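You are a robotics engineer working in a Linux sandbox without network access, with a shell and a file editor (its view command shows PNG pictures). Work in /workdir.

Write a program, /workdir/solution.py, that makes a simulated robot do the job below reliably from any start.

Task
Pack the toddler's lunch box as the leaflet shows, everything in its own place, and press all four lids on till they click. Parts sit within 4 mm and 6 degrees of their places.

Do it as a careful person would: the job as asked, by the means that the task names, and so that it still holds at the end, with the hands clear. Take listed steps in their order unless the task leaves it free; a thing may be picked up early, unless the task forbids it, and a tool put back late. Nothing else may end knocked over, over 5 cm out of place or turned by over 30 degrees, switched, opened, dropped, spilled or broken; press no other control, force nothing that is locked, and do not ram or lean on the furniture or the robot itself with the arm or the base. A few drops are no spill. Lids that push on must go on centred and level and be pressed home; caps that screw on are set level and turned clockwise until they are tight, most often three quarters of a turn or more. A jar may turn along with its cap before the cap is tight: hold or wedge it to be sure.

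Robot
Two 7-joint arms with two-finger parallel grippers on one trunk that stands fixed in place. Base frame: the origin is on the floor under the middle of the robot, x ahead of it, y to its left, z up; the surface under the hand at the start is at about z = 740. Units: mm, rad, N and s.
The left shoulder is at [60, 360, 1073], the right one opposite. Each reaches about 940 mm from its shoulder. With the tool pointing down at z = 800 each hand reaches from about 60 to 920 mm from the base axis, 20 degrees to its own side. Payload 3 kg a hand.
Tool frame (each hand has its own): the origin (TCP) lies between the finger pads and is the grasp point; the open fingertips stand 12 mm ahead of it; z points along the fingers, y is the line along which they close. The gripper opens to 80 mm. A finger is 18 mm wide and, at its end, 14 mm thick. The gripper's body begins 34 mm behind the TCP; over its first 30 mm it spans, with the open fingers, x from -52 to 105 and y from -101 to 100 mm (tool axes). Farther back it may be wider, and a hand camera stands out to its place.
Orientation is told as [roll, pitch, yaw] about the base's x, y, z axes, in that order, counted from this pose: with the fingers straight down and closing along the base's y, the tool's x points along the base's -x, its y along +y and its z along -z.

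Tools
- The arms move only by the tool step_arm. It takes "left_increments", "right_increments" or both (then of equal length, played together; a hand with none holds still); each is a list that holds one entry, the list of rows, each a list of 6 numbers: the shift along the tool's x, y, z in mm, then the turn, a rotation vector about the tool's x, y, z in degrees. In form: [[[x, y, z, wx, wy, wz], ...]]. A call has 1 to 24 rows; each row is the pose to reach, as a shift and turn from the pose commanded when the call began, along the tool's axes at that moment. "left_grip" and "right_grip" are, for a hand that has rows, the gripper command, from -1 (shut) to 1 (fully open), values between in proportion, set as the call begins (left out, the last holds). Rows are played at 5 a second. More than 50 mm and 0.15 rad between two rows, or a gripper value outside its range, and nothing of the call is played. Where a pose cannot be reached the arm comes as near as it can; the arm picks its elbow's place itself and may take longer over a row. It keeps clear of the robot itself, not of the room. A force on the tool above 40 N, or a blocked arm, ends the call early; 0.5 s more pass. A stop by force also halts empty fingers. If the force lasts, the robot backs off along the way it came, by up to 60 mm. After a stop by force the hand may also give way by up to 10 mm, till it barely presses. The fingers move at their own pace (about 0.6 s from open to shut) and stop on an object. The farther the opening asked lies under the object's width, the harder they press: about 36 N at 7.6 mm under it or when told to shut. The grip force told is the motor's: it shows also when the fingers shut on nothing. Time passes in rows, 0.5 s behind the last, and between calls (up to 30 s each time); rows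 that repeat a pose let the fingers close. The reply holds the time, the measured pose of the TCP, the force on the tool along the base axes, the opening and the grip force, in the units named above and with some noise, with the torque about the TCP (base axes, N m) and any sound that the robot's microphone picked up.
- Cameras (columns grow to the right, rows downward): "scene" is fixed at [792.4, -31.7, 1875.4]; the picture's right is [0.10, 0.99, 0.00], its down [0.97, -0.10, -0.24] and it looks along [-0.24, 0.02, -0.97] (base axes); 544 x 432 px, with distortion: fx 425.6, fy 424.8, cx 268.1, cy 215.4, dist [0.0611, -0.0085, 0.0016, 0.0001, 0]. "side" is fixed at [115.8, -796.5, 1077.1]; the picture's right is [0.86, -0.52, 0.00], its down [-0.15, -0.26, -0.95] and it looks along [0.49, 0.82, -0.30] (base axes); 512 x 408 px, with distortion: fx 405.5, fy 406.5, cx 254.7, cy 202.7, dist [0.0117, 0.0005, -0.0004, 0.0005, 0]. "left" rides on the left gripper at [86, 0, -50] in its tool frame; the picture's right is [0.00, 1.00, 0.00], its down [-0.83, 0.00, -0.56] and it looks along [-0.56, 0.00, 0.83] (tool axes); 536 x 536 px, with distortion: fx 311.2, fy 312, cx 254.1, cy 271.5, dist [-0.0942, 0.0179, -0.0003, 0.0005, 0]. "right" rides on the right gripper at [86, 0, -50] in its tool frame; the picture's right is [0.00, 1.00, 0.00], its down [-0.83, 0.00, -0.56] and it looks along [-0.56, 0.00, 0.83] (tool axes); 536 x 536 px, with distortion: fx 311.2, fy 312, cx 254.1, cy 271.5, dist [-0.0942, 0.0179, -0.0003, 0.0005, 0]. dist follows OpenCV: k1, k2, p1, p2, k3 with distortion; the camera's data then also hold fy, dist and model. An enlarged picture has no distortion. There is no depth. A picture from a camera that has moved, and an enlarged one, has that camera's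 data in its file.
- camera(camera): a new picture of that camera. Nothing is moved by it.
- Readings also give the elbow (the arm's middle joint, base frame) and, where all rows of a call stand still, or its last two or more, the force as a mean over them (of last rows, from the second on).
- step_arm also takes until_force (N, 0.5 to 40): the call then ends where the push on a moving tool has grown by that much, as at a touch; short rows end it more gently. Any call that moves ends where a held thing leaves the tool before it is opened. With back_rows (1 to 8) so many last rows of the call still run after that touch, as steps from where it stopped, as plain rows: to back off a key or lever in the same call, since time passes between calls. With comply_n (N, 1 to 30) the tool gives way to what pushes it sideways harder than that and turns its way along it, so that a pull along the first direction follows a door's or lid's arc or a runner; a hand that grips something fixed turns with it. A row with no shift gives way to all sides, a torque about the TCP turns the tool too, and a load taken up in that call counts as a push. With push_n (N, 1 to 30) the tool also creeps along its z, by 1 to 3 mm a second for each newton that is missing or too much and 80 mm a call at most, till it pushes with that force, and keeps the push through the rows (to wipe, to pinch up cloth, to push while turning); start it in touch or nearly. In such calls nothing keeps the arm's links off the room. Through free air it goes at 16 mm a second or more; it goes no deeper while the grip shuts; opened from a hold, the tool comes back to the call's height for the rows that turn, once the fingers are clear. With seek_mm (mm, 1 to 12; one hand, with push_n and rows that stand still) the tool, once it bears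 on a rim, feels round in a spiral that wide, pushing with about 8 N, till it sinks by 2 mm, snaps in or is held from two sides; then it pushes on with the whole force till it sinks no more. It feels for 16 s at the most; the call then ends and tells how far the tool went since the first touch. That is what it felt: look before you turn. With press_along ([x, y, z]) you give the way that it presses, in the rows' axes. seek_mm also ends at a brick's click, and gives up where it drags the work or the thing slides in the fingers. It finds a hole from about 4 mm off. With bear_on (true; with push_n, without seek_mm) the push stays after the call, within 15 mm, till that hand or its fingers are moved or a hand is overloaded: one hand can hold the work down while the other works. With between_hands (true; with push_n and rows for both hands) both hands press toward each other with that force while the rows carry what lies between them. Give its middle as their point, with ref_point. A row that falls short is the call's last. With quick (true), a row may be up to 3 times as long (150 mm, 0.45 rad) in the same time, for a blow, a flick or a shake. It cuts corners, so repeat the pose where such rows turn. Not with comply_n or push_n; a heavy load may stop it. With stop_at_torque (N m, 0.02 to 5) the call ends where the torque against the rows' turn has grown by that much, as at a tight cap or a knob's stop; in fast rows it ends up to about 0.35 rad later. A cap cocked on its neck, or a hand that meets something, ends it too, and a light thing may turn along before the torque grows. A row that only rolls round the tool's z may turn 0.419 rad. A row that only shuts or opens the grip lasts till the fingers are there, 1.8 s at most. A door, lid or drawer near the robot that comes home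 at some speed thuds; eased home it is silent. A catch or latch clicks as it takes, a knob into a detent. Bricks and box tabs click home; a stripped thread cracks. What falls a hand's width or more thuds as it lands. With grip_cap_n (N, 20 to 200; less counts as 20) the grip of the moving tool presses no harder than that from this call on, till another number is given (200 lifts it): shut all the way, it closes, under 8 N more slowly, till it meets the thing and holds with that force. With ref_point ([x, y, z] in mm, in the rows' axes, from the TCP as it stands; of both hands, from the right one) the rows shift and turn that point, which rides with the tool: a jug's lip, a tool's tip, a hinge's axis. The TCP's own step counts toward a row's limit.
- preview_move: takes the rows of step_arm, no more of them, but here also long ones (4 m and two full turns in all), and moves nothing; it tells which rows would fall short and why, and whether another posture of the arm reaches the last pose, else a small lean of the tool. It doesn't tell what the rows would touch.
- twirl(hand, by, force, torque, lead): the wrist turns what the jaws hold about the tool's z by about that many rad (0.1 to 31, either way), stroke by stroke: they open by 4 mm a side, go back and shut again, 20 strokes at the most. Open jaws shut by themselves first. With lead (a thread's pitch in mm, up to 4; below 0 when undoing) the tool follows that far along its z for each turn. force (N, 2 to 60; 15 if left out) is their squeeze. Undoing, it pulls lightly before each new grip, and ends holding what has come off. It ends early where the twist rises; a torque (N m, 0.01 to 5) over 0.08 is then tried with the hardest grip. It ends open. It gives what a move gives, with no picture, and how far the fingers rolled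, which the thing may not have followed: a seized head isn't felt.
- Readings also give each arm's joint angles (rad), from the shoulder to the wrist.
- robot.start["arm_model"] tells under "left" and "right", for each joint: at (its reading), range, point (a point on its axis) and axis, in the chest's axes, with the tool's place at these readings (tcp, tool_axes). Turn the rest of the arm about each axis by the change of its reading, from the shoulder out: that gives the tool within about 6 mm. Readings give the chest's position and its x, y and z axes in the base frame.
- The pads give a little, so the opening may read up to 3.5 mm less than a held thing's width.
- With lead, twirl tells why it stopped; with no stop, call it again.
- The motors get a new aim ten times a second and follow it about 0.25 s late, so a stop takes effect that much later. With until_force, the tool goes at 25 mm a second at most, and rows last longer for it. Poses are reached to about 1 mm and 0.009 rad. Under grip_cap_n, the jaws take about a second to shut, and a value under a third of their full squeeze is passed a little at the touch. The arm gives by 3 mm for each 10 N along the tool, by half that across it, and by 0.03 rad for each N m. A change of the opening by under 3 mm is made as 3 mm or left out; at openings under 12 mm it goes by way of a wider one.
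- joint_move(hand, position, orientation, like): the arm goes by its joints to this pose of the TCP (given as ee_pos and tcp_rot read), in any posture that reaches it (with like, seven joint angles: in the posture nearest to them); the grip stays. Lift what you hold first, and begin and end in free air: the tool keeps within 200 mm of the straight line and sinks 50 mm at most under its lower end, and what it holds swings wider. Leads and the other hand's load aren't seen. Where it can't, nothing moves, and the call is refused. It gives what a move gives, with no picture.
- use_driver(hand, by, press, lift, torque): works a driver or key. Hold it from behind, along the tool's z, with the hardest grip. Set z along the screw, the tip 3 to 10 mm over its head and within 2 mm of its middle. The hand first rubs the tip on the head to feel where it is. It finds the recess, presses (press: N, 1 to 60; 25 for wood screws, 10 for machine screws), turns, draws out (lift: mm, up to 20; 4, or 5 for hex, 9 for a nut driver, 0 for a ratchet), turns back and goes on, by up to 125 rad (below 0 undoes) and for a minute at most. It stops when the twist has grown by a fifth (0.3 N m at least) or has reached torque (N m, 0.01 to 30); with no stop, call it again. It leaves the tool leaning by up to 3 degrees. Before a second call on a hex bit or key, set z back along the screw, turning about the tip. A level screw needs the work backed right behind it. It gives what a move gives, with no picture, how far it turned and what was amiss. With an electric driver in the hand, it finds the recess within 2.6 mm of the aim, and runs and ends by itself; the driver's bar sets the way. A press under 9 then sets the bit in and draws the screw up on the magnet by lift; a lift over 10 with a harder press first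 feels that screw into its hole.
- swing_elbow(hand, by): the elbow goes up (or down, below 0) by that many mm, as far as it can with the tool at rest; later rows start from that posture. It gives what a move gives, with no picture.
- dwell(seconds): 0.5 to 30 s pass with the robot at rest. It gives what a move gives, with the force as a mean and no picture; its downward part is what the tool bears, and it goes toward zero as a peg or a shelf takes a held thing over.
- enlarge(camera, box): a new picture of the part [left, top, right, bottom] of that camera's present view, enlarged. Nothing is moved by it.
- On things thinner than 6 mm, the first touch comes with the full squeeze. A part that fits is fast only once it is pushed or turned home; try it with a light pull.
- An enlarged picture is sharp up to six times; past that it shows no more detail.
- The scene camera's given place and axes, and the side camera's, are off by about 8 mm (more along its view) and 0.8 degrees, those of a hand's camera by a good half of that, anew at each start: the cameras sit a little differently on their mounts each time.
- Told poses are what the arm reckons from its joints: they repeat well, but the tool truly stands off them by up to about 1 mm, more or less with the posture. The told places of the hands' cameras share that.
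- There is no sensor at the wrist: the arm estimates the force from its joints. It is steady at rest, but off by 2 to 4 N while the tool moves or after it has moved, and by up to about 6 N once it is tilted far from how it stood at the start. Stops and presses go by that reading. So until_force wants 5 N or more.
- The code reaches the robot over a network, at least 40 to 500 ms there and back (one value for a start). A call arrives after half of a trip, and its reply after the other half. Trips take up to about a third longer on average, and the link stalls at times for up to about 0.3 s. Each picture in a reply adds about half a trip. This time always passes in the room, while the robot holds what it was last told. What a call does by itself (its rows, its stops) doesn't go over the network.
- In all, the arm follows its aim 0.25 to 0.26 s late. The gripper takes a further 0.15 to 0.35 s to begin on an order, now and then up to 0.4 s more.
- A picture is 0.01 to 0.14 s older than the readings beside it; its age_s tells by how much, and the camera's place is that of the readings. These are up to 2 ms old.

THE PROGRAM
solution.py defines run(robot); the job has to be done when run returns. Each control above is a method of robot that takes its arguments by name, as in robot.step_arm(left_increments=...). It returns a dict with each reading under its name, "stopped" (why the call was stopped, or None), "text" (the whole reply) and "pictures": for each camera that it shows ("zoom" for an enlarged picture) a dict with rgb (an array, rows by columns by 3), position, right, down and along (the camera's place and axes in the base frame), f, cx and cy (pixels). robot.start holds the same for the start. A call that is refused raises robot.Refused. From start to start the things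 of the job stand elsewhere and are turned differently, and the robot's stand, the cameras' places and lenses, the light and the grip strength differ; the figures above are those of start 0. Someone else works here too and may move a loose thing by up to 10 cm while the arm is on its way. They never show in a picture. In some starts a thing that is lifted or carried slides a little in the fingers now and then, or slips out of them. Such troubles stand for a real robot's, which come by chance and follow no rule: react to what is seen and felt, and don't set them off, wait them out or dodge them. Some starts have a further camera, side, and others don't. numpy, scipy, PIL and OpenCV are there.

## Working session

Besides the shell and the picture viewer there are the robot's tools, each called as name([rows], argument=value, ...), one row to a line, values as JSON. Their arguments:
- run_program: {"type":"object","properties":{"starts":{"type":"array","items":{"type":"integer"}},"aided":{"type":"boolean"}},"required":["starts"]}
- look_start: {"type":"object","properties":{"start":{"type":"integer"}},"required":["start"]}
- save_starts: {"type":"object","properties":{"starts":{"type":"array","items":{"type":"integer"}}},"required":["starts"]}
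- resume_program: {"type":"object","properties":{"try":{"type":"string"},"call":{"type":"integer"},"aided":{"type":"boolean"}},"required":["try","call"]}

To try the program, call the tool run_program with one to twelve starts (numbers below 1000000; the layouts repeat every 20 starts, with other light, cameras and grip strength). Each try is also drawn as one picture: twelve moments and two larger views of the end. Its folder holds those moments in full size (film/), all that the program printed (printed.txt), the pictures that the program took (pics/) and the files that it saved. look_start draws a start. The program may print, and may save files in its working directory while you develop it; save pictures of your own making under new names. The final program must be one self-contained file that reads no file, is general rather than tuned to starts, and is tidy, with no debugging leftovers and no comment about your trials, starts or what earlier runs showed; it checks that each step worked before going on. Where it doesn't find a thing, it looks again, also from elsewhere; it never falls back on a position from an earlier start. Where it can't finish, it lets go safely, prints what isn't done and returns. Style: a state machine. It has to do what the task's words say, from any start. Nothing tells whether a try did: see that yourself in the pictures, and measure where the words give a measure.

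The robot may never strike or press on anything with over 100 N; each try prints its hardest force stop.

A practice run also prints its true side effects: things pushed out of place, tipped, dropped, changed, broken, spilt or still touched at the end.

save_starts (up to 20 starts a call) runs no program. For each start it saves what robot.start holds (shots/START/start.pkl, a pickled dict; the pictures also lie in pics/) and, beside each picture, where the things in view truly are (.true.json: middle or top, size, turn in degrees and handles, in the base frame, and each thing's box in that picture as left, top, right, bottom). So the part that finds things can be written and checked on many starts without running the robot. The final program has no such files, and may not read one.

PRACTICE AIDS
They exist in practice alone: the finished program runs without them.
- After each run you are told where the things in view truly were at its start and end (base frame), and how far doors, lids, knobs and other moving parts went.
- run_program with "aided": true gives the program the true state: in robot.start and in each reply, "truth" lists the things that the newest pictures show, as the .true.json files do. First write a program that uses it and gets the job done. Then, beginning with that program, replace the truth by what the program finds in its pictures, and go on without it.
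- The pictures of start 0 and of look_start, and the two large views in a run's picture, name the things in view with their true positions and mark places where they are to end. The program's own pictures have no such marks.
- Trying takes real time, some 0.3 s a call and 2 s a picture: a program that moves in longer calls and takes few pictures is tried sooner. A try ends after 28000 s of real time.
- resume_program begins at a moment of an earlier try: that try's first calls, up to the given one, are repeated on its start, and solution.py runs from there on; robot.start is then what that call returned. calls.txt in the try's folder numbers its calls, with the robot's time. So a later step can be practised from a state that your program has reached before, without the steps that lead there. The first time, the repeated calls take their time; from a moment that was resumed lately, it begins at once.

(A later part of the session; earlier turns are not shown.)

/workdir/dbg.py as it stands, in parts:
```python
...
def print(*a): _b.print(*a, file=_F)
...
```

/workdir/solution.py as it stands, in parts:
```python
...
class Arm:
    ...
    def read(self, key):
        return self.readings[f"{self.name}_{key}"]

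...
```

View /workdir/a.png

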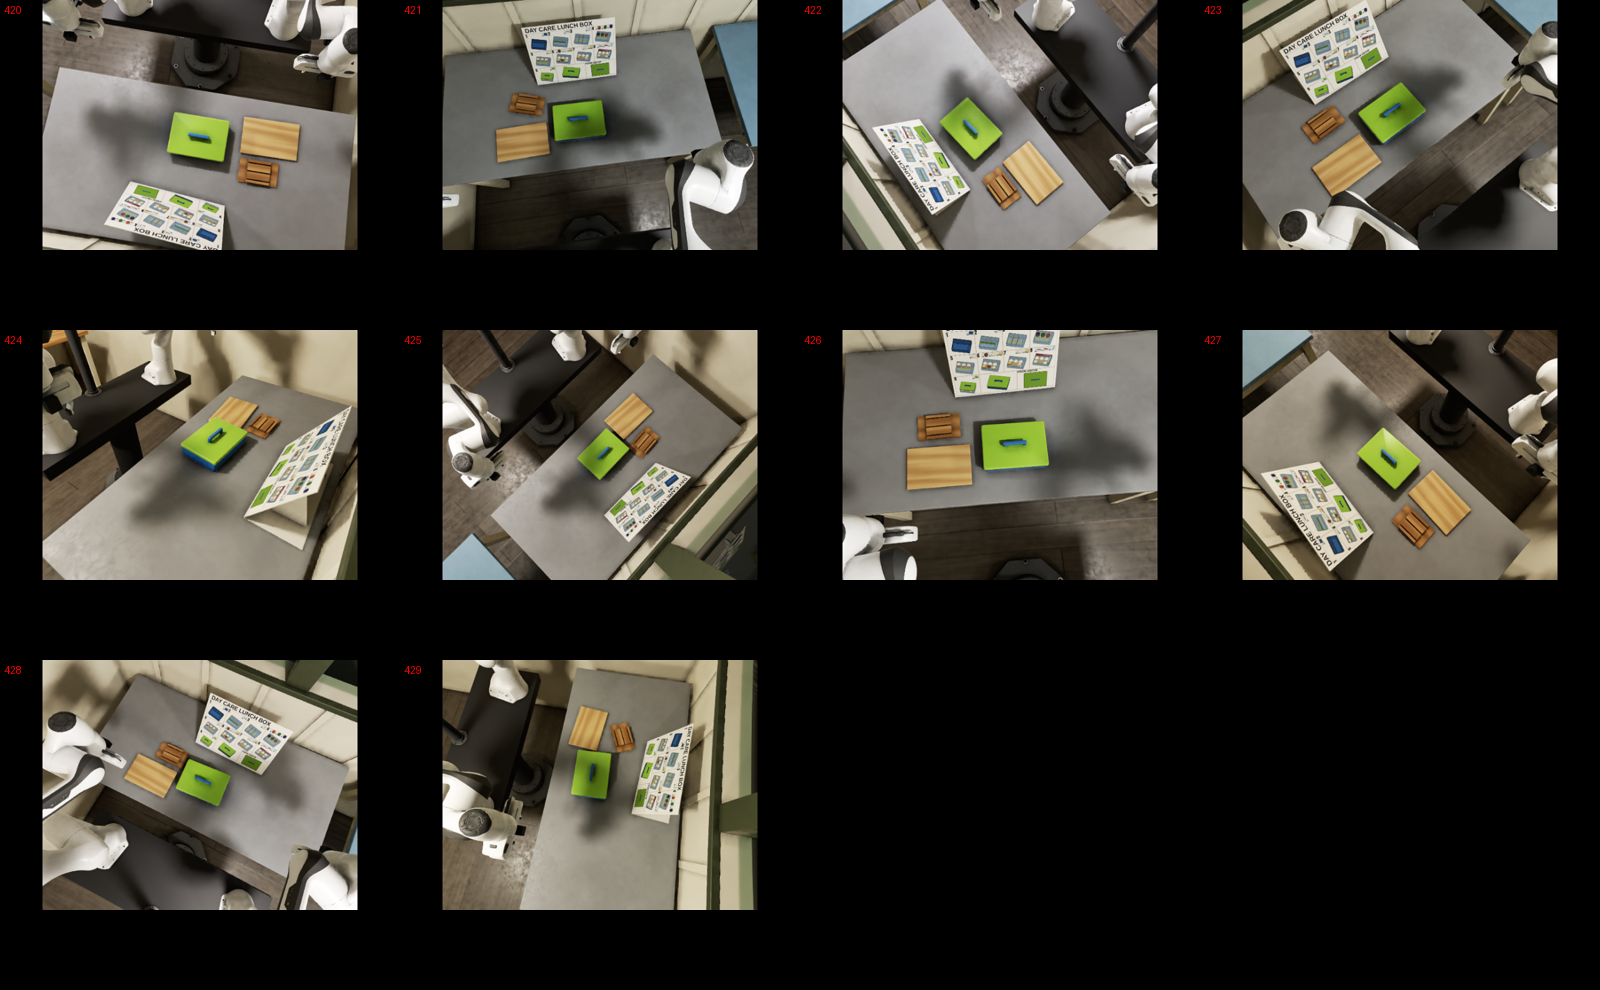

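run_program(starts=[430,431,432,433,434,435,436,437,438,439])

```text
start 430: the program ran to its end; ended at 982 s after 500 calls; force stops 0; side effects: none; picture: runs/082_start430/film.png
truly, at the start (base frame, mm): lunch box middle [695.0, -100.0, 768.0], turned -90.0 degrees; long divider middle [845.0, 200.0, 764.0], turned -84.0 degrees; short divider middle [773.0, 192.0, 764.0], turned -84.0 degrees; short divider middle [809.0, 196.0, 764.0], turned -84.0 degrees; purple snack pot middle [559.0, -361.0, 759.0], turned -166.0 degrees; green snack pot middle [653.0, -383.0, 759.0], turned 29.0 degrees; orange snack pot middle [572.0, -456.0, 759.0], turned 105.0 degrees; sandwich square middle [873.0, 17.0, 751.0], turned 150.0 degrees; rice cake middle [622.0, 298.0, 758.0], turned 161.0 degrees; sandwich square middle [665.0, 416.0, 751.0], turned 3.0 degrees; rice cake middle [625.0, 125.0, 758.0], turned 107.0 degrees; mini muffin middle [865.0, 364.0, 760.0], turned -106.0 degrees; ice pack middle [871.0, -143.0, 763.0], turned -83.0 degrees; chunky spoon middle [541.0, -37.0, 748.0], turned 83.0 degrees; chunky fork middle [546.0, -176.0, 748.0], turned -96.0 degrees; snack pot lid middle [540.0, -275.0, 745.0], turned -88.0 degrees
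truly, at the end (base frame, mm): lunch box middle [659.0, -99.0, 768.0], turned -91.0 degrees; long divider middle [641.0, -85.0, 762.0], turned -91.0 degrees; short divider middle [641.0, -119.0, 762.0], turned -1.0 degrees; short divider middle [642.0, -50.0, 762.0], turned -1.0 degrees; purple snack pot middle [676.0, -15.0, 763.0], turned -137.0 degrees; green snack pot middle [676.0, -85.0, 763.0], turned 58.0 degrees; orange snack pot middle [675.0, -154.0, 763.0], turned 138.0 degrees; sandwich square middle [608.0, -15.0, 777.0], turned 89.0 degrees; rice cake middle [607.0, -153.0, 768.0], turned 175.0 degrees; sandwich square middle [608.0, -16.0, 755.0], turned -91.0 degrees; rice cake middle [607.0, -154.0, 752.0], turned 24.0 degrees; mini muffin middle [607.0, -84.0, 764.0], turned 118.0 degrees; ice pack middle [640.0, -202.0, 767.0], turned 179.0 degrees; chunky spoon middle [726.0, -40.0, 752.0], turned -91.0 degrees; chunky fork middle [725.0, -159.0, 752.0], turned -91.0 degrees; snack pot lid middle [676.0, -84.0, 782.0], turned -73.0 degrees
orange pot: it is not under the hand
The lunch box is packed and shut.

start 431: the program ran to its end; ended at 804 s after 416 calls; force stops 0; side effects: none; picture: runs/082_start431/film.png
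truly, at the start (base frame, mm): lunch box middle [649.0, -92.0, 768.0], turned -90.0 degrees; long divider middle [827.0, 202.0, 764.0], turned -91.0 degrees; short divider middle [755.0, 203.0, 764.0], turned -91.0 degrees; short divider middle [791.0, 202.0, 764.0], turned -91.0 degrees; purple snack pot middle [546.0, -547.0, 759.0], turned 98.0 degrees; green snack pot middle [703.0, -273.0, 759.0], turned -24.0 degrees; orange snack pot middle [583.0, -262.0, 759.0], turned 112.0 degrees; sandwich square middle [484.0, 309.0, 757.0], turned -53.0 degrees; rice cake middle [492.0, 189.0, 756.0], turned -142.0 degrees; sandwich square middle [617.0, 384.0, 751.0], turned -129.0 degrees; rice cake middle [507.0, 108.0, 758.0], turned -90.0 degrees; mini muffin middle [648.0, 209.0, 770.0], turned -148.0 degrees; ice pack middle [821.0, -122.0, 763.0], turned -111.0 degrees; chunky spoon middle [481.0, -62.0, 748.0], turned 65.0 degrees; chunky fork middle [499.0, -217.0, 748.0], turned -95.0 degrees; snack pot lid middle [673.0, -444.0, 745.0], turned 169.0 degrees
truly, at the end (base frame, mm): lunch box middle [654.0, -92.0, 768.0], turned -90.0 degrees; long divider middle [636.0, -78.0, 762.0], turned -90.0 degrees; short divider middle [636.0, -112.0, 762.0], turned 0.0 degrees; short divider middle [637.0, -43.0, 762.0], turned 0.0 degrees; purple snack pot middle [671.0, -8.0, 763.0], turned 143.0 degrees; green snack pot middle [670.0, -77.0, 763.0], turned -9.0 degrees; orange snack pot middle [669.0, -146.0, 763.0], turned 112.0 degrees; sandwich square middle [602.0, -9.0, 777.0], turned -89.0 degrees; rice cake middle [602.0, -147.0, 768.0], turned 67.0 degrees; sandwich square middle [602.0, -8.0, 755.0], turned 179.0 degrees; rice cake middle [602.0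, -146.0, 752.0], turned -165.0 degrees; mini muffin middle [603.0, -77.0, 764.0], turned -119.0 degrees; ice pack middle [635.0, -195.0, 767.0], turned 180.0 degrees; chunky spoon middle [721.0, -34.0, 752.0], turned -91.0 degrees; chunky fork middle [720.0, -151.0, 752.0], turned -90.0 degrees; snack pot lid middle [671.0, -7.0, 782.0], turned -146.0 degrees
The lunch box is packed and shut.

start 432: the program ran to its end; ended at 958 s after 430 calls; force stops 0; side effects: none; picture: runs/082_start432/film.png
truly, at the start (base frame, mm): lunch box middle [619.0, 64.0, 768.0], turned -88.0 degrees; long divider middle [747.0, 359.0, 764.0], turned -81.0 degrees; short divider middle [676.0, 347.0, 764.0], turned -81.0 degrees; short divider middle [711.0, 353.0, 764.0], turned -81.0 degrees; purple snack pot middle [668.0, -231.0, 759.0], turned 160.0 degrees; green snack pot middle [440.0, -222.0, 759.0], turned 115.0 degrees; orange snack pot middle [780.0, -98.0, 759.0], turned -44.0 degrees; sandwich square middle [428.0, 156.0, 751.0], turned 104.0 degrees; rice cake middle [415.0, 394.0, 748.0], turned -171.0 degrees; sandwich square middle [581.0, 488.0, 758.0], turned -39.0 degrees; rice cake middle [468.0, 309.0, 758.0], turned -48.0 degrees; mini muffin middle [792.0, 125.0, 760.0], turned -173.0 degrees; ice pack middle [735.0, 50.0, 763.0], turned -90.0 degrees; chunky spoon middle [453.0, 78.0, 748.0], turned -11.0 degrees; chunky fork middle [491.0, -11.0, 748.0], turned -91.0 degrees; snack pot lid middle [463.0, -111.0, 745.0], turned -90.0 degrees
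truly, at the end (base frame, mm): lunch box middle [581.0, 64.0, 768.0], turned -88.0 degrees; long divider middle [563.0, 77.0, 762.0], turned -88.0 degrees; short divider middle [565.0, 43.0, 762.0], turned 2.0 degrees; short divider middle [562.0, 112.0, 762.0], turned 2.0 degrees; purple snack pot middle [594.0, 148.0, 763.0], turned -168.0 degrees; green snack pot middle [597.0, 80.0, 763.0], turned 132.0 degrees; orange snack pot middle [600.0, 10.0, 763.0], turned -27.0 degrees; sandwich square middle [527.0, 145.0, 755.0], turned 92.0 degrees; rice cake middle [533.0, 8.0, 768.0], turned -155.0 degrees; sandwich square middle [527.0, 144.0, 777.0], turned -88.0 degrees; rice cake middle [531.0, 7.0, 752.0], turned -152.0 degrees; mini muffin middle [530.0, 77.0, 764.0], turned -156.0 degrees; ice pack middle [565.0, -40.0, 767.0], turned 2.0 degrees; chunky spoon middle [646.0, 124.0, 752.0], turned -88.0 degrees; chunky fork middle [649.0, 7.0, 752.0], turned -89.0 degrees; snack pot lid middle [600.0, 10.0, 781.0], turned -91.0 degrees
fork: it is not under the hand
The lunch box is packed and shut.

start 433: the program ran to its end; ended at 928 s after 432 calls; force stops 0; side effects: none; picture: runs/082_start433/film.png
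truly, at the start (base frame, mm): lunch box middle [652.0, -42.0, 768.0], turned 96.0 degrees; long divider middle [796.0, 240.0, 764.0], turned -90.0 degrees; short divider middle [724.0, 240.0, 764.0], turned -90.0 degrees; short divider middle [760.0, 240.0, 764.0], turned -90.0 degrees; purple snack pot middle [649.0, -536.0, 759.0], turned -51.0 degrees; green snack pot middle [634.0, -435.0, 759.0], turned -86.0 degrees; orange snack pot middle [593.0, -220.0, 759.0], turned -71.0 degrees; sandwich square middle [464.0, 144.0, 751.0], turned 123.0 degrees; rice cake middle [474.0, 271.0, 748.0], turned -57.0 degrees; sandwich square middle [575.0, 365.0, 759.0], turned 22.0 degrees; rice cake middle [667.0, 467.0, 748.0], turned -82.0 degrees; mini muffin middle [866.0, 206.0, 760.0], turned 31.0 degrees; ice pack middle [851.0, 9.0, 763.0], turned 88.0 degrees; chunky spoon middle [495.0, -1.0, 748.0], turned -94.0 degrees; chunky fork middle [486.0, -129.0, 748.0], turned -146.0 degrees; snack pot lid middle [589.0, -320.0, 745.0], turned 0.0 degrees
truly, at the end (base frame, mm): lunch box middle [656.0, -42.0, 768.0], turned 96.0 degrees; long divider middle [675.0, -55.0, 762.0], turned -84.0 degrees; short divider middle [672.0, -21.0, 762.0], turned 6.0 degrees; short divider middle [679.0, -89.0, 762.0], turned 6.0 degrees; purple snack pot middle [649.0, -127.0, 763.0], turned -14.0 degrees; green snack pot middle [644.0, -57.0, 763.0], turned -49.0 degrees; orange snack pot middle [635.0, 11.0, 763.0], turned -49.0 degrees; sandwich square middle [717.0, -120.0, 755.0], turned 96.0 degrees; rice cake middle [701.0, 18.0, 768.0], turned -36.0 degrees; sandwich square middle [717.0, -120.0, 777.0], turned -84.0 degrees; rice cake middle [701.0, 18.0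, 752.0], turned -75.0 degrees; mini muffin middle [709.0, -51.0, 764.0], turned 37.0 degrees; ice pack middle [665.0, 62.0, 767.0], turned -175.0 degrees; chunky spoon middle [595.0, -109.0, 752.0], turned 96.0 degrees; chunky fork middle [584.0, 9.0, 752.0], turned 97.0 degrees; snack pot lid middle [648.0, -127.0, 782.0], turned 31.0 degrees
The lunch box is packed and shut.

start 434: the program ran to its end; ended at 956 s after 437 calls; force stops 0; side effects: none; picture: runs/082_start434/film.png
truly, at the start (base frame, mm): lunch box middle [695.0, 0.0, 768.0], turned -90.0 degrees; long divider middle [880.0, 234.0, 764.0], turned -95.0 degrees; short divider middle [808.0, 240.0, 764.0], turned -95.0 degrees; short divider middle [844.0, 237.0, 764.0], turned -95.0 degrees; purple snack pot middle [582.0, -520.0, 759.0], turned -142.0 degrees; green snack pot middle [680.0, -402.0, 759.0], turned 15.0 degrees; orange snack pot middle [880.0, -108.0, 759.0], turned -176.0 degrees; sandwich square middle [830.0, 442.0, 751.0], turned 31.0 degrees; rice cake middle [633.0, 194.0, 758.0], turned 57.0 degrees; sandwich square middle [585.0, 381.0, 761.0], turned -93.0 degrees; rice cake middle [535.0, 201.0, 753.0], turned 176.0 degrees; mini muffin middle [510.0, 295.0, 760.0], turned 73.0 degrees; ice pack middle [859.0, 40.0, 763.0], turned 27.0 degrees; chunky spoon middle [551.0, 87.0, 748.0], turned 90.0 degrees; chunky fork middle [567.0, -63.0, 748.0], turned -110.0 degrees; snack pot lid middle [590.0, -178.0, 745.0], turned -71.0 degrees
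truly, at the end (base frame, mm): lunch box middle [703.0, 2.0, 768.0], turned -90.0 degrees; long divider middle [685.0, 16.0, 762.0], turned -90.0 degrees; short divider middle [686.0, -18.0, 762.0], turned 0.0 degrees; short divider middle [685.0, 50.0, 762.0], turned 0.0 degrees; purple snack pot middle [719.0, 86.0, 763.0], turned -96.0 degrees; green snack pot middle [718.0, 17.0, 763.0], turned 45.0 degrees; orange snack pot middle [720.0, -52.0, 763.0], turned -131.0 degrees; sandwich square middle [651.0, 85.0, 755.0], turned 0.0 degrees; rice cake middle [651.0, -54.0, 752.0], turned -49.0 degrees; sandwich square middle [651.0, 85.0, 777.0], turned -180.0 degrees; rice cake middle [651.0, -53.0, 768.0], turned 147.0 degrees; mini muffin middle [652.0, 15.0, 764.0], turned 103.0 degrees; ice pack middle [685.0, -102.0, 767.0], turned 1.0 degrees; chunky spoon middle [768.0, 61.0, 752.0], turned -90.0 degrees; chunky fork middle [770.0, -57.0, 752.0], turned -89.0 degrees; snack pot lid middle [718.0, 17.0, 782.0], turned -57.0 degrees
ice pack: it did not come up with the hand
The lunch box is packed and shut.

start 435: the program ran to its end; ended at 832 s after 455 calls; force stops 0; side effects: none; picture: runs/082_start435/film.png
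truly, at the start (base frame, mm): lunch box middle [604.0, -123.0, 768.0], turned -88.0 degrees; long divider middle [801.0, 188.0, 764.0], turned -87.0 degrees; short divider middle [729.0, 185.0, 764.0], turned -87.0 degrees; short divider middle [765.0, 187.0, 764.0], turned -87.0 degrees; purple snack pot middle [531.0, -322.0, 759.0], turned 168.0 degrees; green snack pot middle [546.0, -445.0, 759.0], turned -158.0 degrees; orange snack pot middle [761.0, -137.0, 759.0], turned 88.0 degrees; sandwich square middle [476.0, 130.0, 761.0], turned -161.0 degrees; rice cake middle [578.0, 51.0, 748.0], turned 176.0 degrees; sandwich square middle [583.0, 372.0, 757.0], turned 179.0 degrees; rice cake middle [534.0, 245.0, 758.0], turned 132.0 degrees; mini muffin middle [425.0, 211.0, 760.0], turned 167.0 degrees; ice pack middle [753.0, 11.0, 763.0], turned 78.0 degrees; chunky spoon middle [444.0, -16.0, 748.0], turned 125.0 degrees; chunky fork middle [440.0, -173.0, 748.0], turned 65.0 degrees; snack pot lid middle [447.0, -303.0, 745.0], turned -91.0 degrees
truly, at the end (base frame, mm): lunch box middle [605.0, -124.0, 768.0], turned -88.0 degrees; long divider middle [587.0, -110.0, 762.0], turned -88.0 degrees; short divider middle [587.0, -145.0, 762.0], turned -178.0 degrees; short divider middle [586.0, -76.0, 762.0], turned 2.0 degrees; purple snack pot middle [618.0, -39.0, 763.0], turned -161.0 degrees; green snack pot middle [621.0, -108.0, 763.0], turned -126.0 degrees; orange snack pot middle [623.0, -177.0, 763.0], turned 91.0 degrees; sandwich square middle [551.0, -43.0, 755.0], turned -178.0 degrees; rice cake middle [556.0, -182.0, 752.0], turned 118.0 degrees; sandwich square middle [551.0, -42.0, 777.0], turned -178.0 degrees; rice cake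 middle [556.0, -180.0, 768.0], turned 43.0 degrees; mini muffin middle [553.0, -112.0, 764.0], turned 64.0 degrees; ice pack middle [591.0, -228.0, 767.0], turned 2.0 degrees; chunky spoon middle [670.0, -63.0, 752.0], turned -88.0 degrees; chunky fork middle [673.0, -180.0, 752.0], turned -89.0 degrees; snack pot lid middle [621.0, -108.0, 782.0], turned -76.0 degrees
box lid: it did not come up with the hand
The lunch box is packed and shut.

start 436: the program ran to its end; ended at 782 s after 440 calls; force stops 0; side effects: none; picture: runs/082_start436/film.png
truly, at the start (base frame, mm): lunch box middle [645.0, 6.0, 768.0], turned -88.0 degrees; long divider middle [786.0, 261.0, 764.0], turned -96.0 degrees; short divider middle [715.0, 269.0, 764.0], turned -96.0 degrees; short divider middle [750.0, 265.0, 764.0], turned -96.0 degrees; purple snack pot middle [596.0, -305.0, 759.0], turned -102.0 degrees; green snack pot middle [580.0, -506.0, 759.0], turned 153.0 degrees; orange snack pot middle [589.0, -166.0, 759.0], turned 63.0 degrees; sandwich square middle [637.0, 284.0, 761.0], turned 116.0 degrees; rice cake middle [540.0, 310.0, 758.0], turned -12.0 degrees; sandwich square middle [581.0, 397.0, 761.0], turned -88.0 degrees; rice cake middle [437.0, 282.0, 748.0], turned -52.0 degrees; mini muffin middle [529.0, 202.0, 770.0], turned 17.0 degrees; ice pack middle [785.0, -6.0, 763.0], turned -92.0 degrees; chunky spoon middle [487.0, 116.0, 748.0], turned -167.0 degrees; chunky fork middle [488.0, 21.0, 748.0], turned 122.0 degrees; snack pot lid middle [483.0, -106.0, 745.0], turned -97.0 degrees
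truly, at the end (base frame, mm): lunch box middle [648.0, 7.0, 768.0], turned -88.0 degrees; long divider middle [629.0, 21.0, 762.0], turned -88.0 degrees; short divider middle [631.0, -14.0, 762.0], turned 2.0 degrees; short divider middle [629.0, 56.0, 762.0], turned 2.0 degrees; purple snack pot middle [661.0, 93.0, 763.0], turned -70.0 degrees; green snack pot middle [662.0, 24.0, 763.0], turned -159.0 degrees; orange snack pot middle [666.0, -46.0, 763.0], turned 81.0 degrees; sandwich square middle [594.0, 90.0, 755.0], turned 92.0 degrees; rice cake middle [599.0, -49.0, 752.0], turned -2.0 degrees; sandwich square middle [593.0, 88.0, 777.0], turned -178.0 degrees; rice cake middle [599.0, -49.0, 768.0], turned -19.0 degrees; mini muffin middle [596.0, 20.0, 764.0], turned 64.0 degrees; ice pack middle [634.0, -97.0, 767.0], turned -178.0 degrees; chunky spoon middle [712.0, 69.0, 752.0], turned -88.0 degrees; chunky fork middle [716.0, -49.0, 752.0], turned -88.0 degrees; snack pot lid middle [661.0, 93.0, 781.0], turned -67.0 degrees
sandwich: the left hand was stopped on its way: stopped in row 9 (left hand): the held thing left the tool; the commanded pose is now the measured one
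The lunch box is packed and shut.

start 437: the program ran to its end; ended at 839 s after 434 calls; force stops 0; side effects: none; picture: runs/082_start437/film.png
truly, at the start (base frame, mm): lunch box middle [595.0, -50.0, 768.0], turned -90.0 degrees; long divider middle [754.0, 266.0, 764.0], turned -82.0 degrees; short divider middle [683.0, 256.0, 764.0], turned -82.0 degrees; short divider middle [718.0, 261.0, 764.0], turned -82.0 degrees; purple snack pot middle [535.0, -345.0, 759.0], turned -110.0 degrees; green snack pot middle [526.0, -443.0, 759.0], turned 45.0 degrees; orange snack pot middle [549.0, -248.0, 759.0], turned -76.0 degrees; sandwich square middle [743.0, 425.0, 751.0], turned 68.0 degrees; rice cake middle [475.0, 239.0, 758.0], turned -70.0 degrees; sandwich square middle [476.0, 406.0, 758.0], turned -15.0 degrees; rice cake middle [459.0, 141.0, 754.0], turned 1.0 degrees; mini muffin middle [583.0, 156.0, 770.0], turned 105.0 degrees; ice pack middle [761.0, 80.0, 763.0], turned -149.0 degrees; chunky spoon middle [436.0, 29.0, 748.0], turned -100.0 degrees; chunky fork middle [437.0, -72.0, 748.0], turned 172.0 degrees; snack pot lid middle [450.0, -184.0, 745.0], turned -68.0 degrees
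truly, at the end (base frame, mm): lunch box middle [598.0, -51.0, 768.0], turned -90.0 degrees; long divider middle [580.0, -36.0, 762.0], turned -90.0 degrees; short divider middle [580.0, -71.0, 762.0], turned 0.0 degrees; short divider middle [580.0, -2.0, 762.0], turned 0.0 degrees; purple snack pot middle [615.0, 34.0, 763.0], turned -79.0 degrees; green snack pot middle [614.0, -36.0, 763.0], turned 89.0 degrees; orange snack pot middle [615.0, -103.0, 763.0], turned -60.0 degrees; sandwich square middle [546.0, 33.0, 755.0], turned 0.0 degrees; rice cake middle [547.0, -105.0, 752.0], turned -39.0 degrees; sandwich square middle [546.0, 35.0, 777.0], turned 0.0 degrees; rice cake middle [548.0, -105.0, 768.0], turned 24.0 degrees; mini muffin middle [547.0, -37.0, 764.0], turned 129.0 degrees; ice pack middle [580.0, -153.0, 767.0], turned 0.0 degrees; chunky spoon middle [664.0, 8.0, 752.0], turned -90.0 degrees; chunky fork middle [664.0, -109.0, 752.0], turned -90.0 degrees; snack pot lid middle [615.0, -103.0, 782.0], turned -53.0 degrees
The lunch box is packed and shut.

start 438: the program ran to its end; ended at 970 s after 518 calls; force stops 0; side effects: none; picture: runs/082_start438/film.png
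truly, at the start (base frame, mm): lunch box middle [685.0, -11.0, 768.0], turned -87.0 degrees; long divider middle [850.0, 298.0, 764.0], turned -91.0 degrees; short divider middle [778.0, 300.0, 764.0], turned -91.0 degrees; short divider middle [814.0, 299.0, 764.0], turned -91.0 degrees; purple snack pot middle [724.0, -193.0, 759.0], turned 63.0 degrees; green snack pot middle [613.0, -459.0, 759.0], turned 19.0 degrees; orange snack pot middle [839.0, -191.0, 759.0], turned 159.0 degrees; sandwich square middle [568.0, 495.0, 751.0], turned 117.0 degrees; rice cake middle [675.0, 229.0, 758.0], turned 162.0 degrees; sandwich square middle [799.0, 501.0, 751.0], turned 124.0 degrees; rice cake middle [708.0, 349.0, 758.0], turned 134.0 degrees; mini muffin middle [938.0, 281.0, 760.0], turned 136.0 degrees; ice pack middle [847.0, 122.0, 763.0], turned -110.0 degrees; chunky spoon middle [556.0, 79.0, 748.0], turned -80.0 degrees; chunky fork middle [532.0, -67.0, 748.0], turned -65.0 degrees; snack pot lid middle [696.0, -282.0, 745.0], turned -84.0 degrees
truly, at the end (base frame, mm): lunch box middle [694.0, -9.0, 768.0], turned -87.0 degrees; long divider middle [675.0, 5.0, 762.0], turned -87.0 degrees; short divider middle [677.0, -30.0, 762.0], turned 3.0 degrees; short divider middle [674.0, 39.0, 762.0], turned 3.0 degrees; purple snack pot middle [706.0, 76.0, 763.0], turned 81.0 degrees; green snack pot middle [709.0, 8.0, 763.0], turned 68.0 degrees; orange snack pot middle [711.0, -62.0, 763.0], turned 162.0 degrees; sandwich square middle [638.0, 72.0, 777.0], turned 93.0 degrees; rice cake middle [645.0, -66.0, 768.0], turned -150.0 degrees; sandwich square middle [639.0, 72.0, 755.0], turned 93.0 degrees; rice cake middle [645.0, -65.0, 752.0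], turned 166.0 degrees; mini muffin middle [642.0, 2.0, 764.0], turned 110.0 degrees; ice pack middle [681.0, -113.0, 767.0], turned 3.0 degrees; chunky spoon middle [756.0, 53.0, 752.0], turned -86.0 degrees; chunky fork middle [763.0, -63.0, 752.0], turned -88.0 degrees; snack pot lid middle [706.0, 76.0, 782.0], turned -54.0 degrees
sandwich: it did not come up with the hand
sandwich: the left hand was stopped on its way: stopped in row 8 (left hand): the held thing left the tool; the commanded pose is now the measured one
box lid: it did not come up with the hand
The lunch box is packed and shut.

start 439: the program ran to its end; ended at 866 s after 460 calls; force stops 0; side effects: none; picture: runs/082_start439/film.png
truly, at the start (base frame, mm): lunch box middle [595.0, -150.0, 768.0], turned -90.0 degrees; long divider middle [746.0, 140.0, 764.0], turned -90.0 degrees; short divider middle [674.0, 140.0, 764.0], turned -90.0 degrees; short divider middle [710.0, 140.0, 764.0], turned -90.0 degrees; purple snack pot middle [579.0, -541.0, 759.0], turned 129.0 degrees; green snack pot middle [466.0, -569.0, 759.0], turned -62.0 degrees; orange snack pot middle [526.0, -331.0, 759.0], turned -22.0 degrees; sandwich square middle [521.0, 23.0, 761.0], turned -177.0 degrees; rice cake middle [510.0, 319.0, 748.0], turned 31.0 degrees; sandwich square middle [630.0, 294.0, 756.0], turned 28.0 degrees; rice cake middle [395.0, 101.0, 748.0], turned 62.0 degrees; mini muffin middle [854.0, 239.0, 760.0], turned -93.0 degrees; ice pack middle [735.0, -111.0, 763.0], turned -105.0 degrees; chunky spoon middle [441.0, -67.0, 748.0], turned 63.0 degrees; chunky fork middle [434.0, -211.0, 748.0], turned 2.0 degrees; snack pot lid middle [432.0, -322.0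, 745.0], turned 28.0 degrees
truly, at the end (base frame, mm): lunch box middle [596.0, -149.0, 768.0], turned -90.0 degrees; long divider middle [579.0, -135.0, 762.0], turned -90.0 degrees; short divider middle [579.0, -170.0, 762.0], turned -180.0 degrees; short divider middle [578.0, -100.0, 762.0], turned 0.0 degrees; purple snack pot middle [613.0, -64.0, 763.0], turned 175.0 degrees; green snack pot middle [612.0, -133.0, 763.0], turned -17.0 degrees; orange snack pot middle [612.0, -202.0, 763.0], turned -7.0 degrees; sandwich square middle [545.0, -66.0, 755.0], turned -180.0 degrees; rice cake middle [545.0, -204.0, 768.0], turned -59.0 degrees; sandwich square middle [544.0, -66.0, 777.0], turned 0.0 degrees; rice cake middle [545.0, -204.0, 752.0], turned -27.0 degrees; mini muffin middle [544.0, -135.0, 764.0], turned 147.0 degrees; ice pack middle [579.0, -253.0, 767.0], turned -179.0 degrees; chunky spoon middle [662.0, -88.0, 752.0], turned -89.0 degrees; chunky fork middle [663.0, -207.0, 752.0], turned -90.0 degrees; snack pot lid middle [613.0, -64.0, 781.0], turned 58.0 degrees
fork: it is not under the hand
The lunch box is packed and shut.
```

```bash
cd /workdir && python ev.py <<'E'
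430: box 659 -99 768 -91; long 641 -85 762 -91; short 641 -119 762 -1; short 642 -50 762 -1; purple 676 -15 763 0; green 676 -85 763 0; orange 675 -154 763 0; sand 608 -15 777 89; rice 607 -153 768 0; sand 608 -16 755 -91; rice 607 -154 752 0; muffin 607 -84 764 0; ice 640 -202 767 179; spoon 726 -40 752 -91; fork 725 -159 752 -91; lid 676 -84 782 0
431: box 654 -92 768 -90; long 636 -78 762 -90; short 636 -112 762 0; short 637 -43 762 0; purple 671 -8 763 0; green 670 -77 763 0; orange 669 -146 763 0; sand 602 -9 777 -89; rice 602 -147 768 0; sand 602 -8 755 179; rice 602 -146 752 0; muffin 603 -77 764 0; ice 635 -195 767 180; spoon 721 -34 752 -91; fork 720 -151 752 -90; lid 671 -7 782 0
432: box 581 64 768 -88; long 563 77 762 -88; short 565 43 762 2; short 562 112 762 2; purple 594 148 763 0; green 597 80 763 0; orange 600 10 763 0; sand 527 145 755 92; rice 533 8 768 0; sand 527 144 777 -88; rice 531 7 752 0; muffin 530 77 764 0; ice 565 -40 767 2; spoon 646 124 752 -88; fork 649 7 752 -89; lid 600 10 781 0
433: box 656 -42 768 96; long 675 -55 762 -84; short 672 -21 762 6; short 679 -89 762 6; purple 649 -127 763 0; green 644 -57 763 0; orange 635 11 763 0; sand 717 -120 755 96; rice 701 18 768 0; sand 717 -120 777 -84; rice 701 18 752 0; muffin 709 -51 764 0; ice 665 62 767 -175; spoon 595 -109 752 96; fork 584 9 752 97; lid 648 -127 782 0
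434: box 703 2 768 -90; long 685 16 762 -90; short 686 -18 762 0; short 685 50 762 0; purple 719 86 763 0; green 718 17 763 0; orange 720 -52 763 0; sand 651 85 755 0; rice 651 -54 752 0; sand 651 85 777 -180; rice 651 -53 768 0; muffin 652 15 764 0; ice 685 -102 767 1; spoon 768 61 752 -90; fork 770 -57 752 -89; lid 718 17 782 0
435: box 605 -124 768 -88; long 587 -110 762 -88; short 587 -145 762 -178; short 586 -76 762 2; purple 618 -39 763 0; green 621 -108 763 0; orange 623 -177 763 0; sand 551 -43 755 -178; rice 556 -182 752 0; sand 551 -42 777 -178; rice 556 -180 768 0; muffin 553 -112 764 0; ice 591 -228 767 2; spoon 670 -63 752 -88; fork 673 -180 752 -89; lid 621 -108 782 0
436: box 648 7 768 -88; long 629 21 762 -88; short 631 -14 762 2; short 629 56 762 2; purple 661 93 763 0; green 662 24 763 0; orange 666 -46 763 0; sand 594 90 755 92; rice 599 -49 752 0; sand 593 88 777 -178; rice 599 -49 768 0; muffin 596 20 764 0; ice 634 -97 767 -178; spoon 712 69 752 -88; fork 716 -49 752 -88; lid 661 93 781 0
437: box 598 -51 768 -90; long 580 -36 762 -90; short 580 -71 762 0; short 580 -2 762 0; purple 615 34 763 0; green 614 -36 763 0; orange 615 -103 763 0; sand 546 33 755 0; rice 547 -105 752 0; sand 546 35 777 0; rice 548 -105 768 0; muffin 547 -37 764 0; ice 580 -153 767 0; spoon 664 8 752 -90; fork 664 -109 752 -90; lid 615 -103 782 0
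438: box 694 -9 768 -87; long 675 5 762 -87; short 677 -30 762 3; short 674 39 762 3; purple 706 76 763 0; green 709 8 763 0; orange 711 -62 763 0; sand 638 72 777 93; rice 645 -66 768 0; sand 639 72 755 93; rice 645 -65 752 0; muffin 642 2 764 0; ice 681 -113 767 3; spoon 756 53 752 -86; fork 763 -63 752 -88; lid 706 76 782 0
439: box 596 -149 768 -90; long 579 -135 762 -90; short 579 -170 762 -180; short 578 -100 762 0; purple 613 -64 763 0; green 612 -133 763 0; orange 612 -202 763 0; sand 545 -66 755 -180; rice 545 -204 768 0; sand 544 -66 777 0; rice 545 -204 752 0; muffin 544 -135 764 0; ice 579 -253 767 -179; spoon 662 -88 752 -89; fork 663 -207 752 -90; lid 613 -64 781 0
E
cat > ends.py <<'E'
from PIL import Image, ImageDraw
import glob,sys
ims=[]
for d in sorted(glob.glob('runs/%s_*'%sys.argv[1])):
    c=Image.open(sorted(glob.glob(d+'/film/*'))[-1]).convert('RGB'); c.thumbnail((400,260)); ImageDraw.Draw(c).text((4,4),d[-3:],fill=(255,0,0)); ims.append(c)
W=Image.new('RGB',(1600,260*((len(ims)+3)//4)))
for i,c in enumerate(ims): W.paste(c,(400*(i%4),260*(i//4)))
W.save('a.png')
E
python ends.py 082
```

```text
430 15 parts; worst ['sand 1.7', 'lid 1.6', 'spoon 1.5'] angle 0
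431 15 parts; worst ['lid 2.2', 'purple 1.6', 'short 1.0'] angle 1
432 15 parts; worst ['sand 1.7', 'lid 1.7', 'ice 1.7'] angle 1
433 15 parts; worst ['green 2.2', 'spoon 1.9', 'ice 1.9'] angle 1
434 15 parts; worst ['rice 1.6', 'orange 1.6', 'muffin 1.6'] angle 1
435 15 parts; worst ['rice 1.8', 'lid 1.5', 'green 1.4'] angle 1
436 15 parts; worst ['green 2.2', 'lid 2.1', 'purple 2.1'] angle 0
437 15 parts; worst ['lid 3.0', 'orange 2.9', 'sand 2.5'] angle 0
438 15 parts; worst ['green 1.7', 'orange 1.5', 'spoon 1.3'] angle 1
439 15 parts; worst ['spoon 2.3', 'lid 2.2', 'purple 2.1'] angle 1
```

View /workdir/a.png

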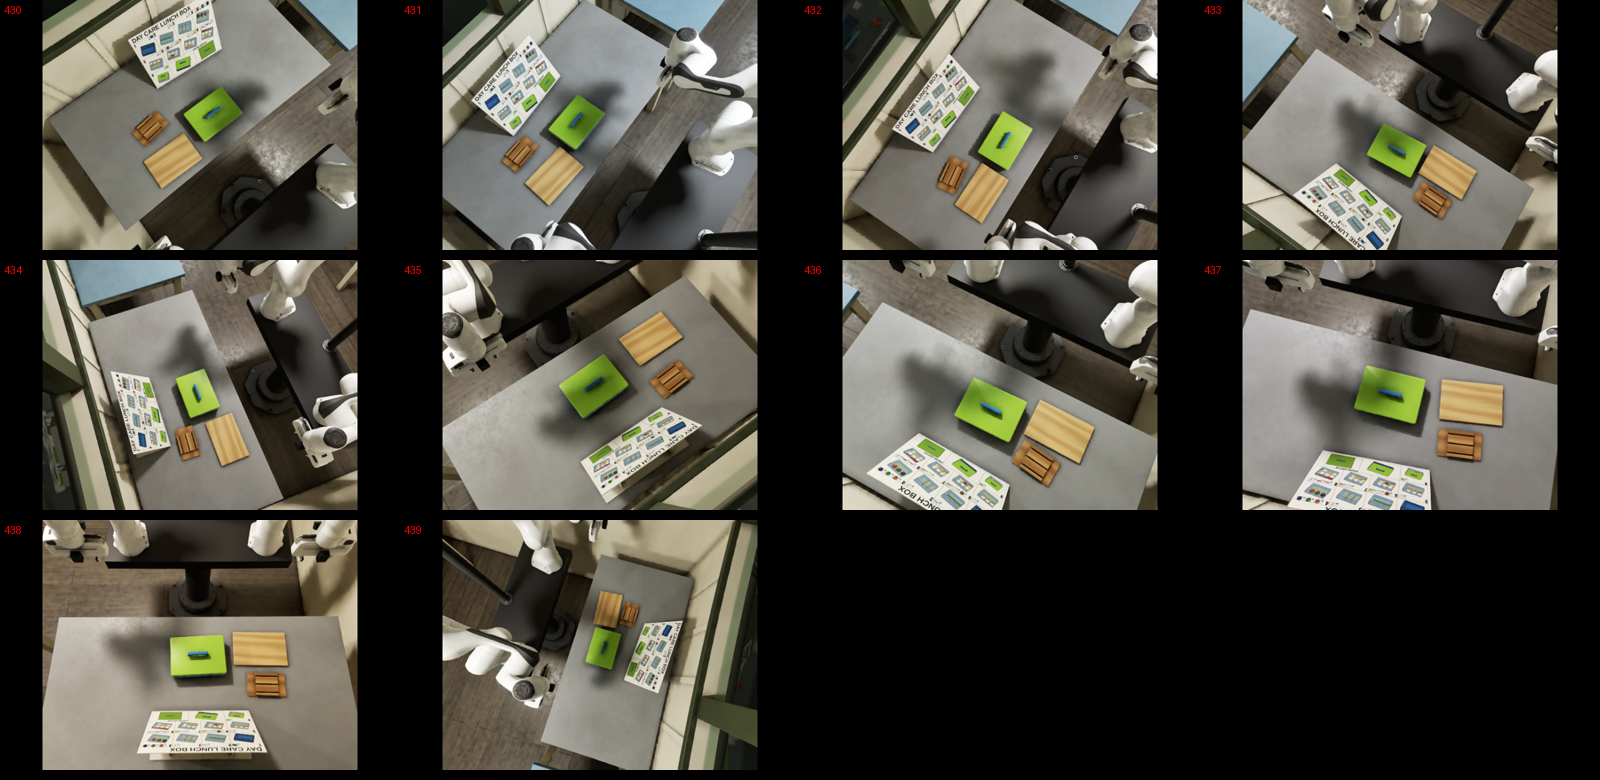

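```bash
cd /workdir && cmp solution.py bak/solution_final3.py && cmp solution.py runs/082_start439/solution.py && echo same && python - <<'E'
import ast,re,collections,io,tokenize
src=open('solution.py').read(); t=ast.parse(src)
words=collections.Counter(x.string for x in tokenize.generate_tokens(io.StringIO(src).readline) if x.type==tokenize.NAME)
print('names used once:',sorted(n.name if hasattr(n,'name') else n.id for n in ast.walk(t) if (isinstance(n,(ast.FunctionDef,ast.ClassDef)) and words[n.name]==1) or (isinstance(n,ast.Name) and isinstance(n.ctx,ast.Store) and words[n.id]==1)))
print('imports unused:',[a.name for n in ast.walk(t) if isinstance(n,(ast.Import,ast.ImportFrom)) for a in n.names if words[(a.asname or a.name)]==1])
print('longest line',max(map(len,src.split('\n'))))
E
grep -n -i "open(\|pickle\|imwrite\|imread\|truth\|debug\|trial\|sleep\|TODO \|earlier run\|start [0-9]" solution.py; grep -n "print(" solution.py
python - <<'E'
import glob,json,re,os
from PIL import Image, ImageDraw
ims=[]
for d in ('081_start427','082_start430','082_start432'):
    f=sorted(glob.glob('runs/%s/film/*'%d))
    for x in (f[3],f[6],f[8],f[9],f[10]):
        c=Image.open(x).convert('RGB'); c.thumbnail((320,260)); ImageDraw.Draw(c).text((4,4),d[-3:]+' '+os.path.basename(x),fill=(255,0,0)); ims.append(c)
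W=Image.new('RGB',(1600,630))
for i,c in enumerate(ims): W.paste(c,(320*(i%5),210*(i//5)))
W.save('a.png')
E
```

```text
same
names used once: ['__post_init__']
imports unused: []
longest line 130
2207:        if self.todo and self.kind is COVER:
681:    def footprint(self):
1803:                print(f"{self.kind.name}: {fault}")
2155:        print(f"{self.kind.name}: {reason}")
2289:        print("Not done: " + ", ".join(left) if left else "The lunch box is packed and shut.")
```

View /workdir/a.png

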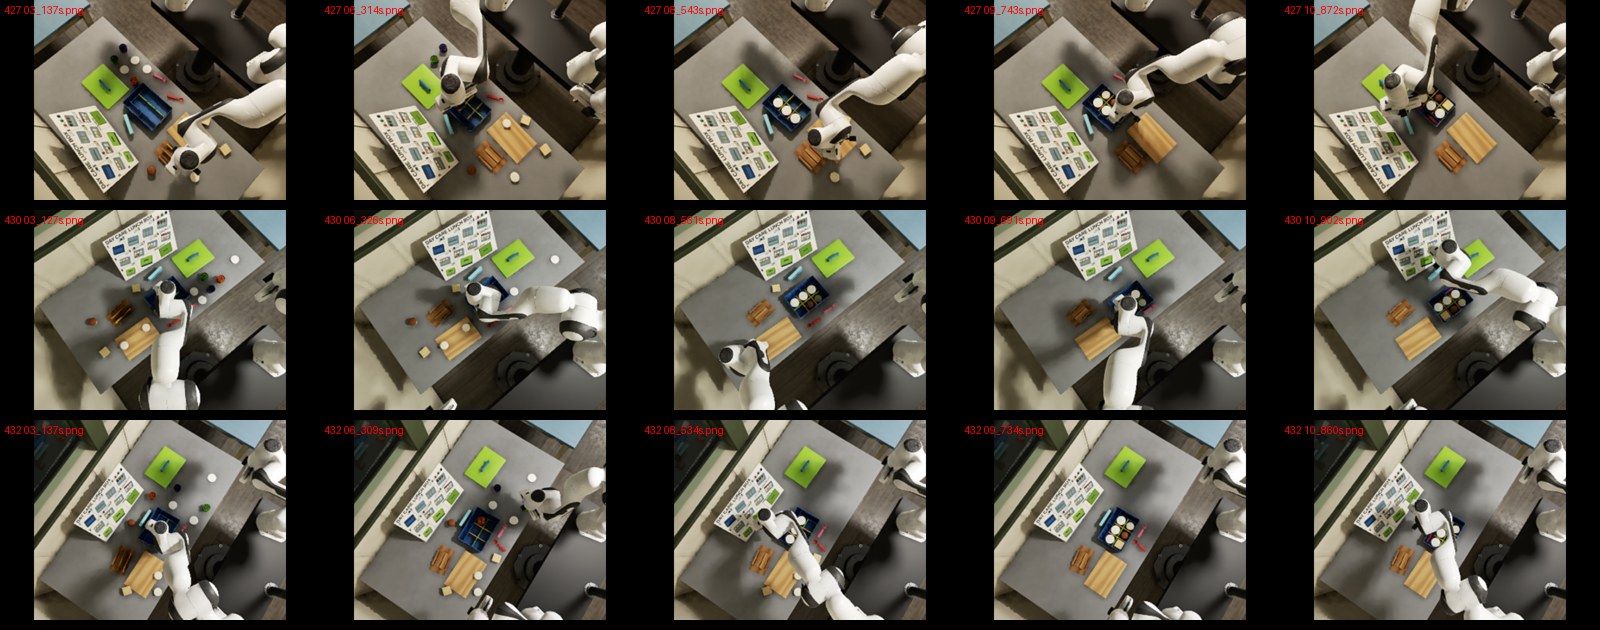

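```bash
cd /workdir && ls -d runs/*_start44 runs/*_start20[0-7]; for d in runs/*_start44 runs/*_start20[0-7] runs/*_start414 runs/*_start416; do echo "== $d $(ls $d | tr '\n' ' ')"; cat $d/printed.txt 2>/dev/null | tail -3 | cut -c1-170; [ -f $d/dbg.txt ] && grep -v "^ \|^FIND\|^RECOVER" $d/dbg.txt | uniq | tail -4 | cut -c1-170; done
```

```text
runs/015_start44
runs/018_start44
runs/019_start44
runs/045_start200
runs/045_start201
runs/045_start202
runs/045_start203
runs/045_start204
runs/045_start205
runs/045_start206
runs/045_start207
runs/046_start202
runs/047_start204
runs/047_start205
runs/047_start207
runs/048_start205
runs/049_start205
== runs/015_start44 calls.txt dbg.txt film film.png log.pkl pics printed.txt solution.py 
rice cake: it slipped out of the fingers
fork: the left hand was stopped on its way: out of reach
Not done: fork, spoon, ice pack, box lid
END #428 t898 cpu48
== runs/018_start44 calls.txt film film.png printed.txt solution.py 
swing 120 t898.9 [670.3, -17.8, 855.5] [0.017, 0.002, -1.609] [2.857, -1.517, -1.653, 1.407, -1.52, 1.494, -0.49] [386.0, 370.0, 1084.0] 
     ['left hand out of reach, approached as far as the arm can: row 1']
it found no way there; nothing moved
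== runs/019_start44 calls.txt film film.png pics printed.txt solution.py 
jm 74 [ 382.  440. 1059.] [ 0.04 -0.71 -0.27  2.73 -0.19  1.11 -0.08] [ -84.  389. 1365.]
jm 80 [ 382.  441. 1059.] [ 2.5   0.73 -2.78  2.73  0.28  1.12 -0.48] [ -45.  245. 1360.]
jm 85 [ 382.  441. 1059.] [ 0.04 -0.71 -0.28  2.73 -0.19  1.1  -0.09] [ -84.  390. 1365.]
== runs/045_start200 calls.txt film film.png pics printed.txt solution.py 
rice cake: it is not under the hand
The lunch box is packed and shut.
== runs/045_start201 calls.txt film film.png pics printed.txt solution.py 
The lunch box is packed and shut.
== runs/045_start202 calls.txt film film.png pics printed.txt solution.py 
The lunch box is packed and shut.
== runs/045_start203 calls.txt film film.png pics printed.txt solution.py 
The lunch box is packed and shut.
== runs/045_start204 calls.txt film film.png pics printed.txt solution.py 
green pot: it did not come up with the hand
pot lid: the right hand was stopped on its way: stopped in row 6 (right hand): the held thing left the tool; the commanded pose is now the measured one
The lunch box is packed and shut.
== runs/045_start205 calls.txt film film.png pics printed.txt solution.py 
short divider: there is none that a hand can take
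short divider: there is none that a hand can take
Not done: short divider, orange pot, green pot, purple pot, pot lid, pot lid, pot lid, muffin, rice cake, sandwich, rice cake, sandwich, fork, spoon, ice pack, box lid
== runs/045_start206 calls.txt film film.png pics printed.txt solution.py 
pot lid: it did not come up with the hand
The lunch box is packed and shut.
== runs/045_start207 calls.txt film film.png pics printed.txt solution.py 
short divider: there is none that a hand can take
short divider: there is none that a hand can take
Not done: short divider, orange pot, green pot, purple pot, pot lid, pot lid, pot lid, muffin, rice cake, sandwich, rice cake, sandwich, fork, spoon, ice pack, box lid
== runs/046_start202 calls.txt film film.png pics printed.txt solution.py 
scene lunch box [711.0, -115.0, 768.0] -84.0 0
scene rice cake [666.0, -174.0, 752.0] -42.0 0
scene rice cake [873.0, 170.0, 748.0] -147.0 0
== runs/047_start204 calls.txt dbg.txt film film.png log.pkl pics printed.txt solution.py 
The lunch box is packed and shut.
END #99 t208 cpu28
== runs/047_start205 calls.txt dbg.txt film film.png log.pkl pics printed.txt solution.py 
The lunch box is packed and shut.
END #100 t217 cpu29
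== runs/047_start207 calls.txt dbg.txt film film.png log.pkl pics printed.txt solution.py 
The lunch box is packed and shut.
END #102 t237 cpu30
== runs/048_start205 calls.txt film film.png pics printed.txt solution.py 
    print(r['left_ee_pos'],r['left_tcp_rot'],r['left_grip_width'],r['left_grip_force'],r['clock'])
          ~^^^^^^^^^^^^^^^
KeyError: 'left_ee_pos'
== runs/049_start205 calls.txt dbg.txt film film.png log.pkl pics printed.txt solution.py 
The lunch box is packed and shut.
END #125 t271 cpu4
== runs/067_start414 calls.txt film film.png pics printed.txt solution.py 
ice pack: there is none that a hand can take
ice pack: there is none that a hand can take
Not done: ice pack, box lid
== runs/067_start416 calls.txt film film.png pics printed.txt solution.py 
box lid: there is none that a hand can take
box lid: there is none that a hand can take
Not done: box lid
```

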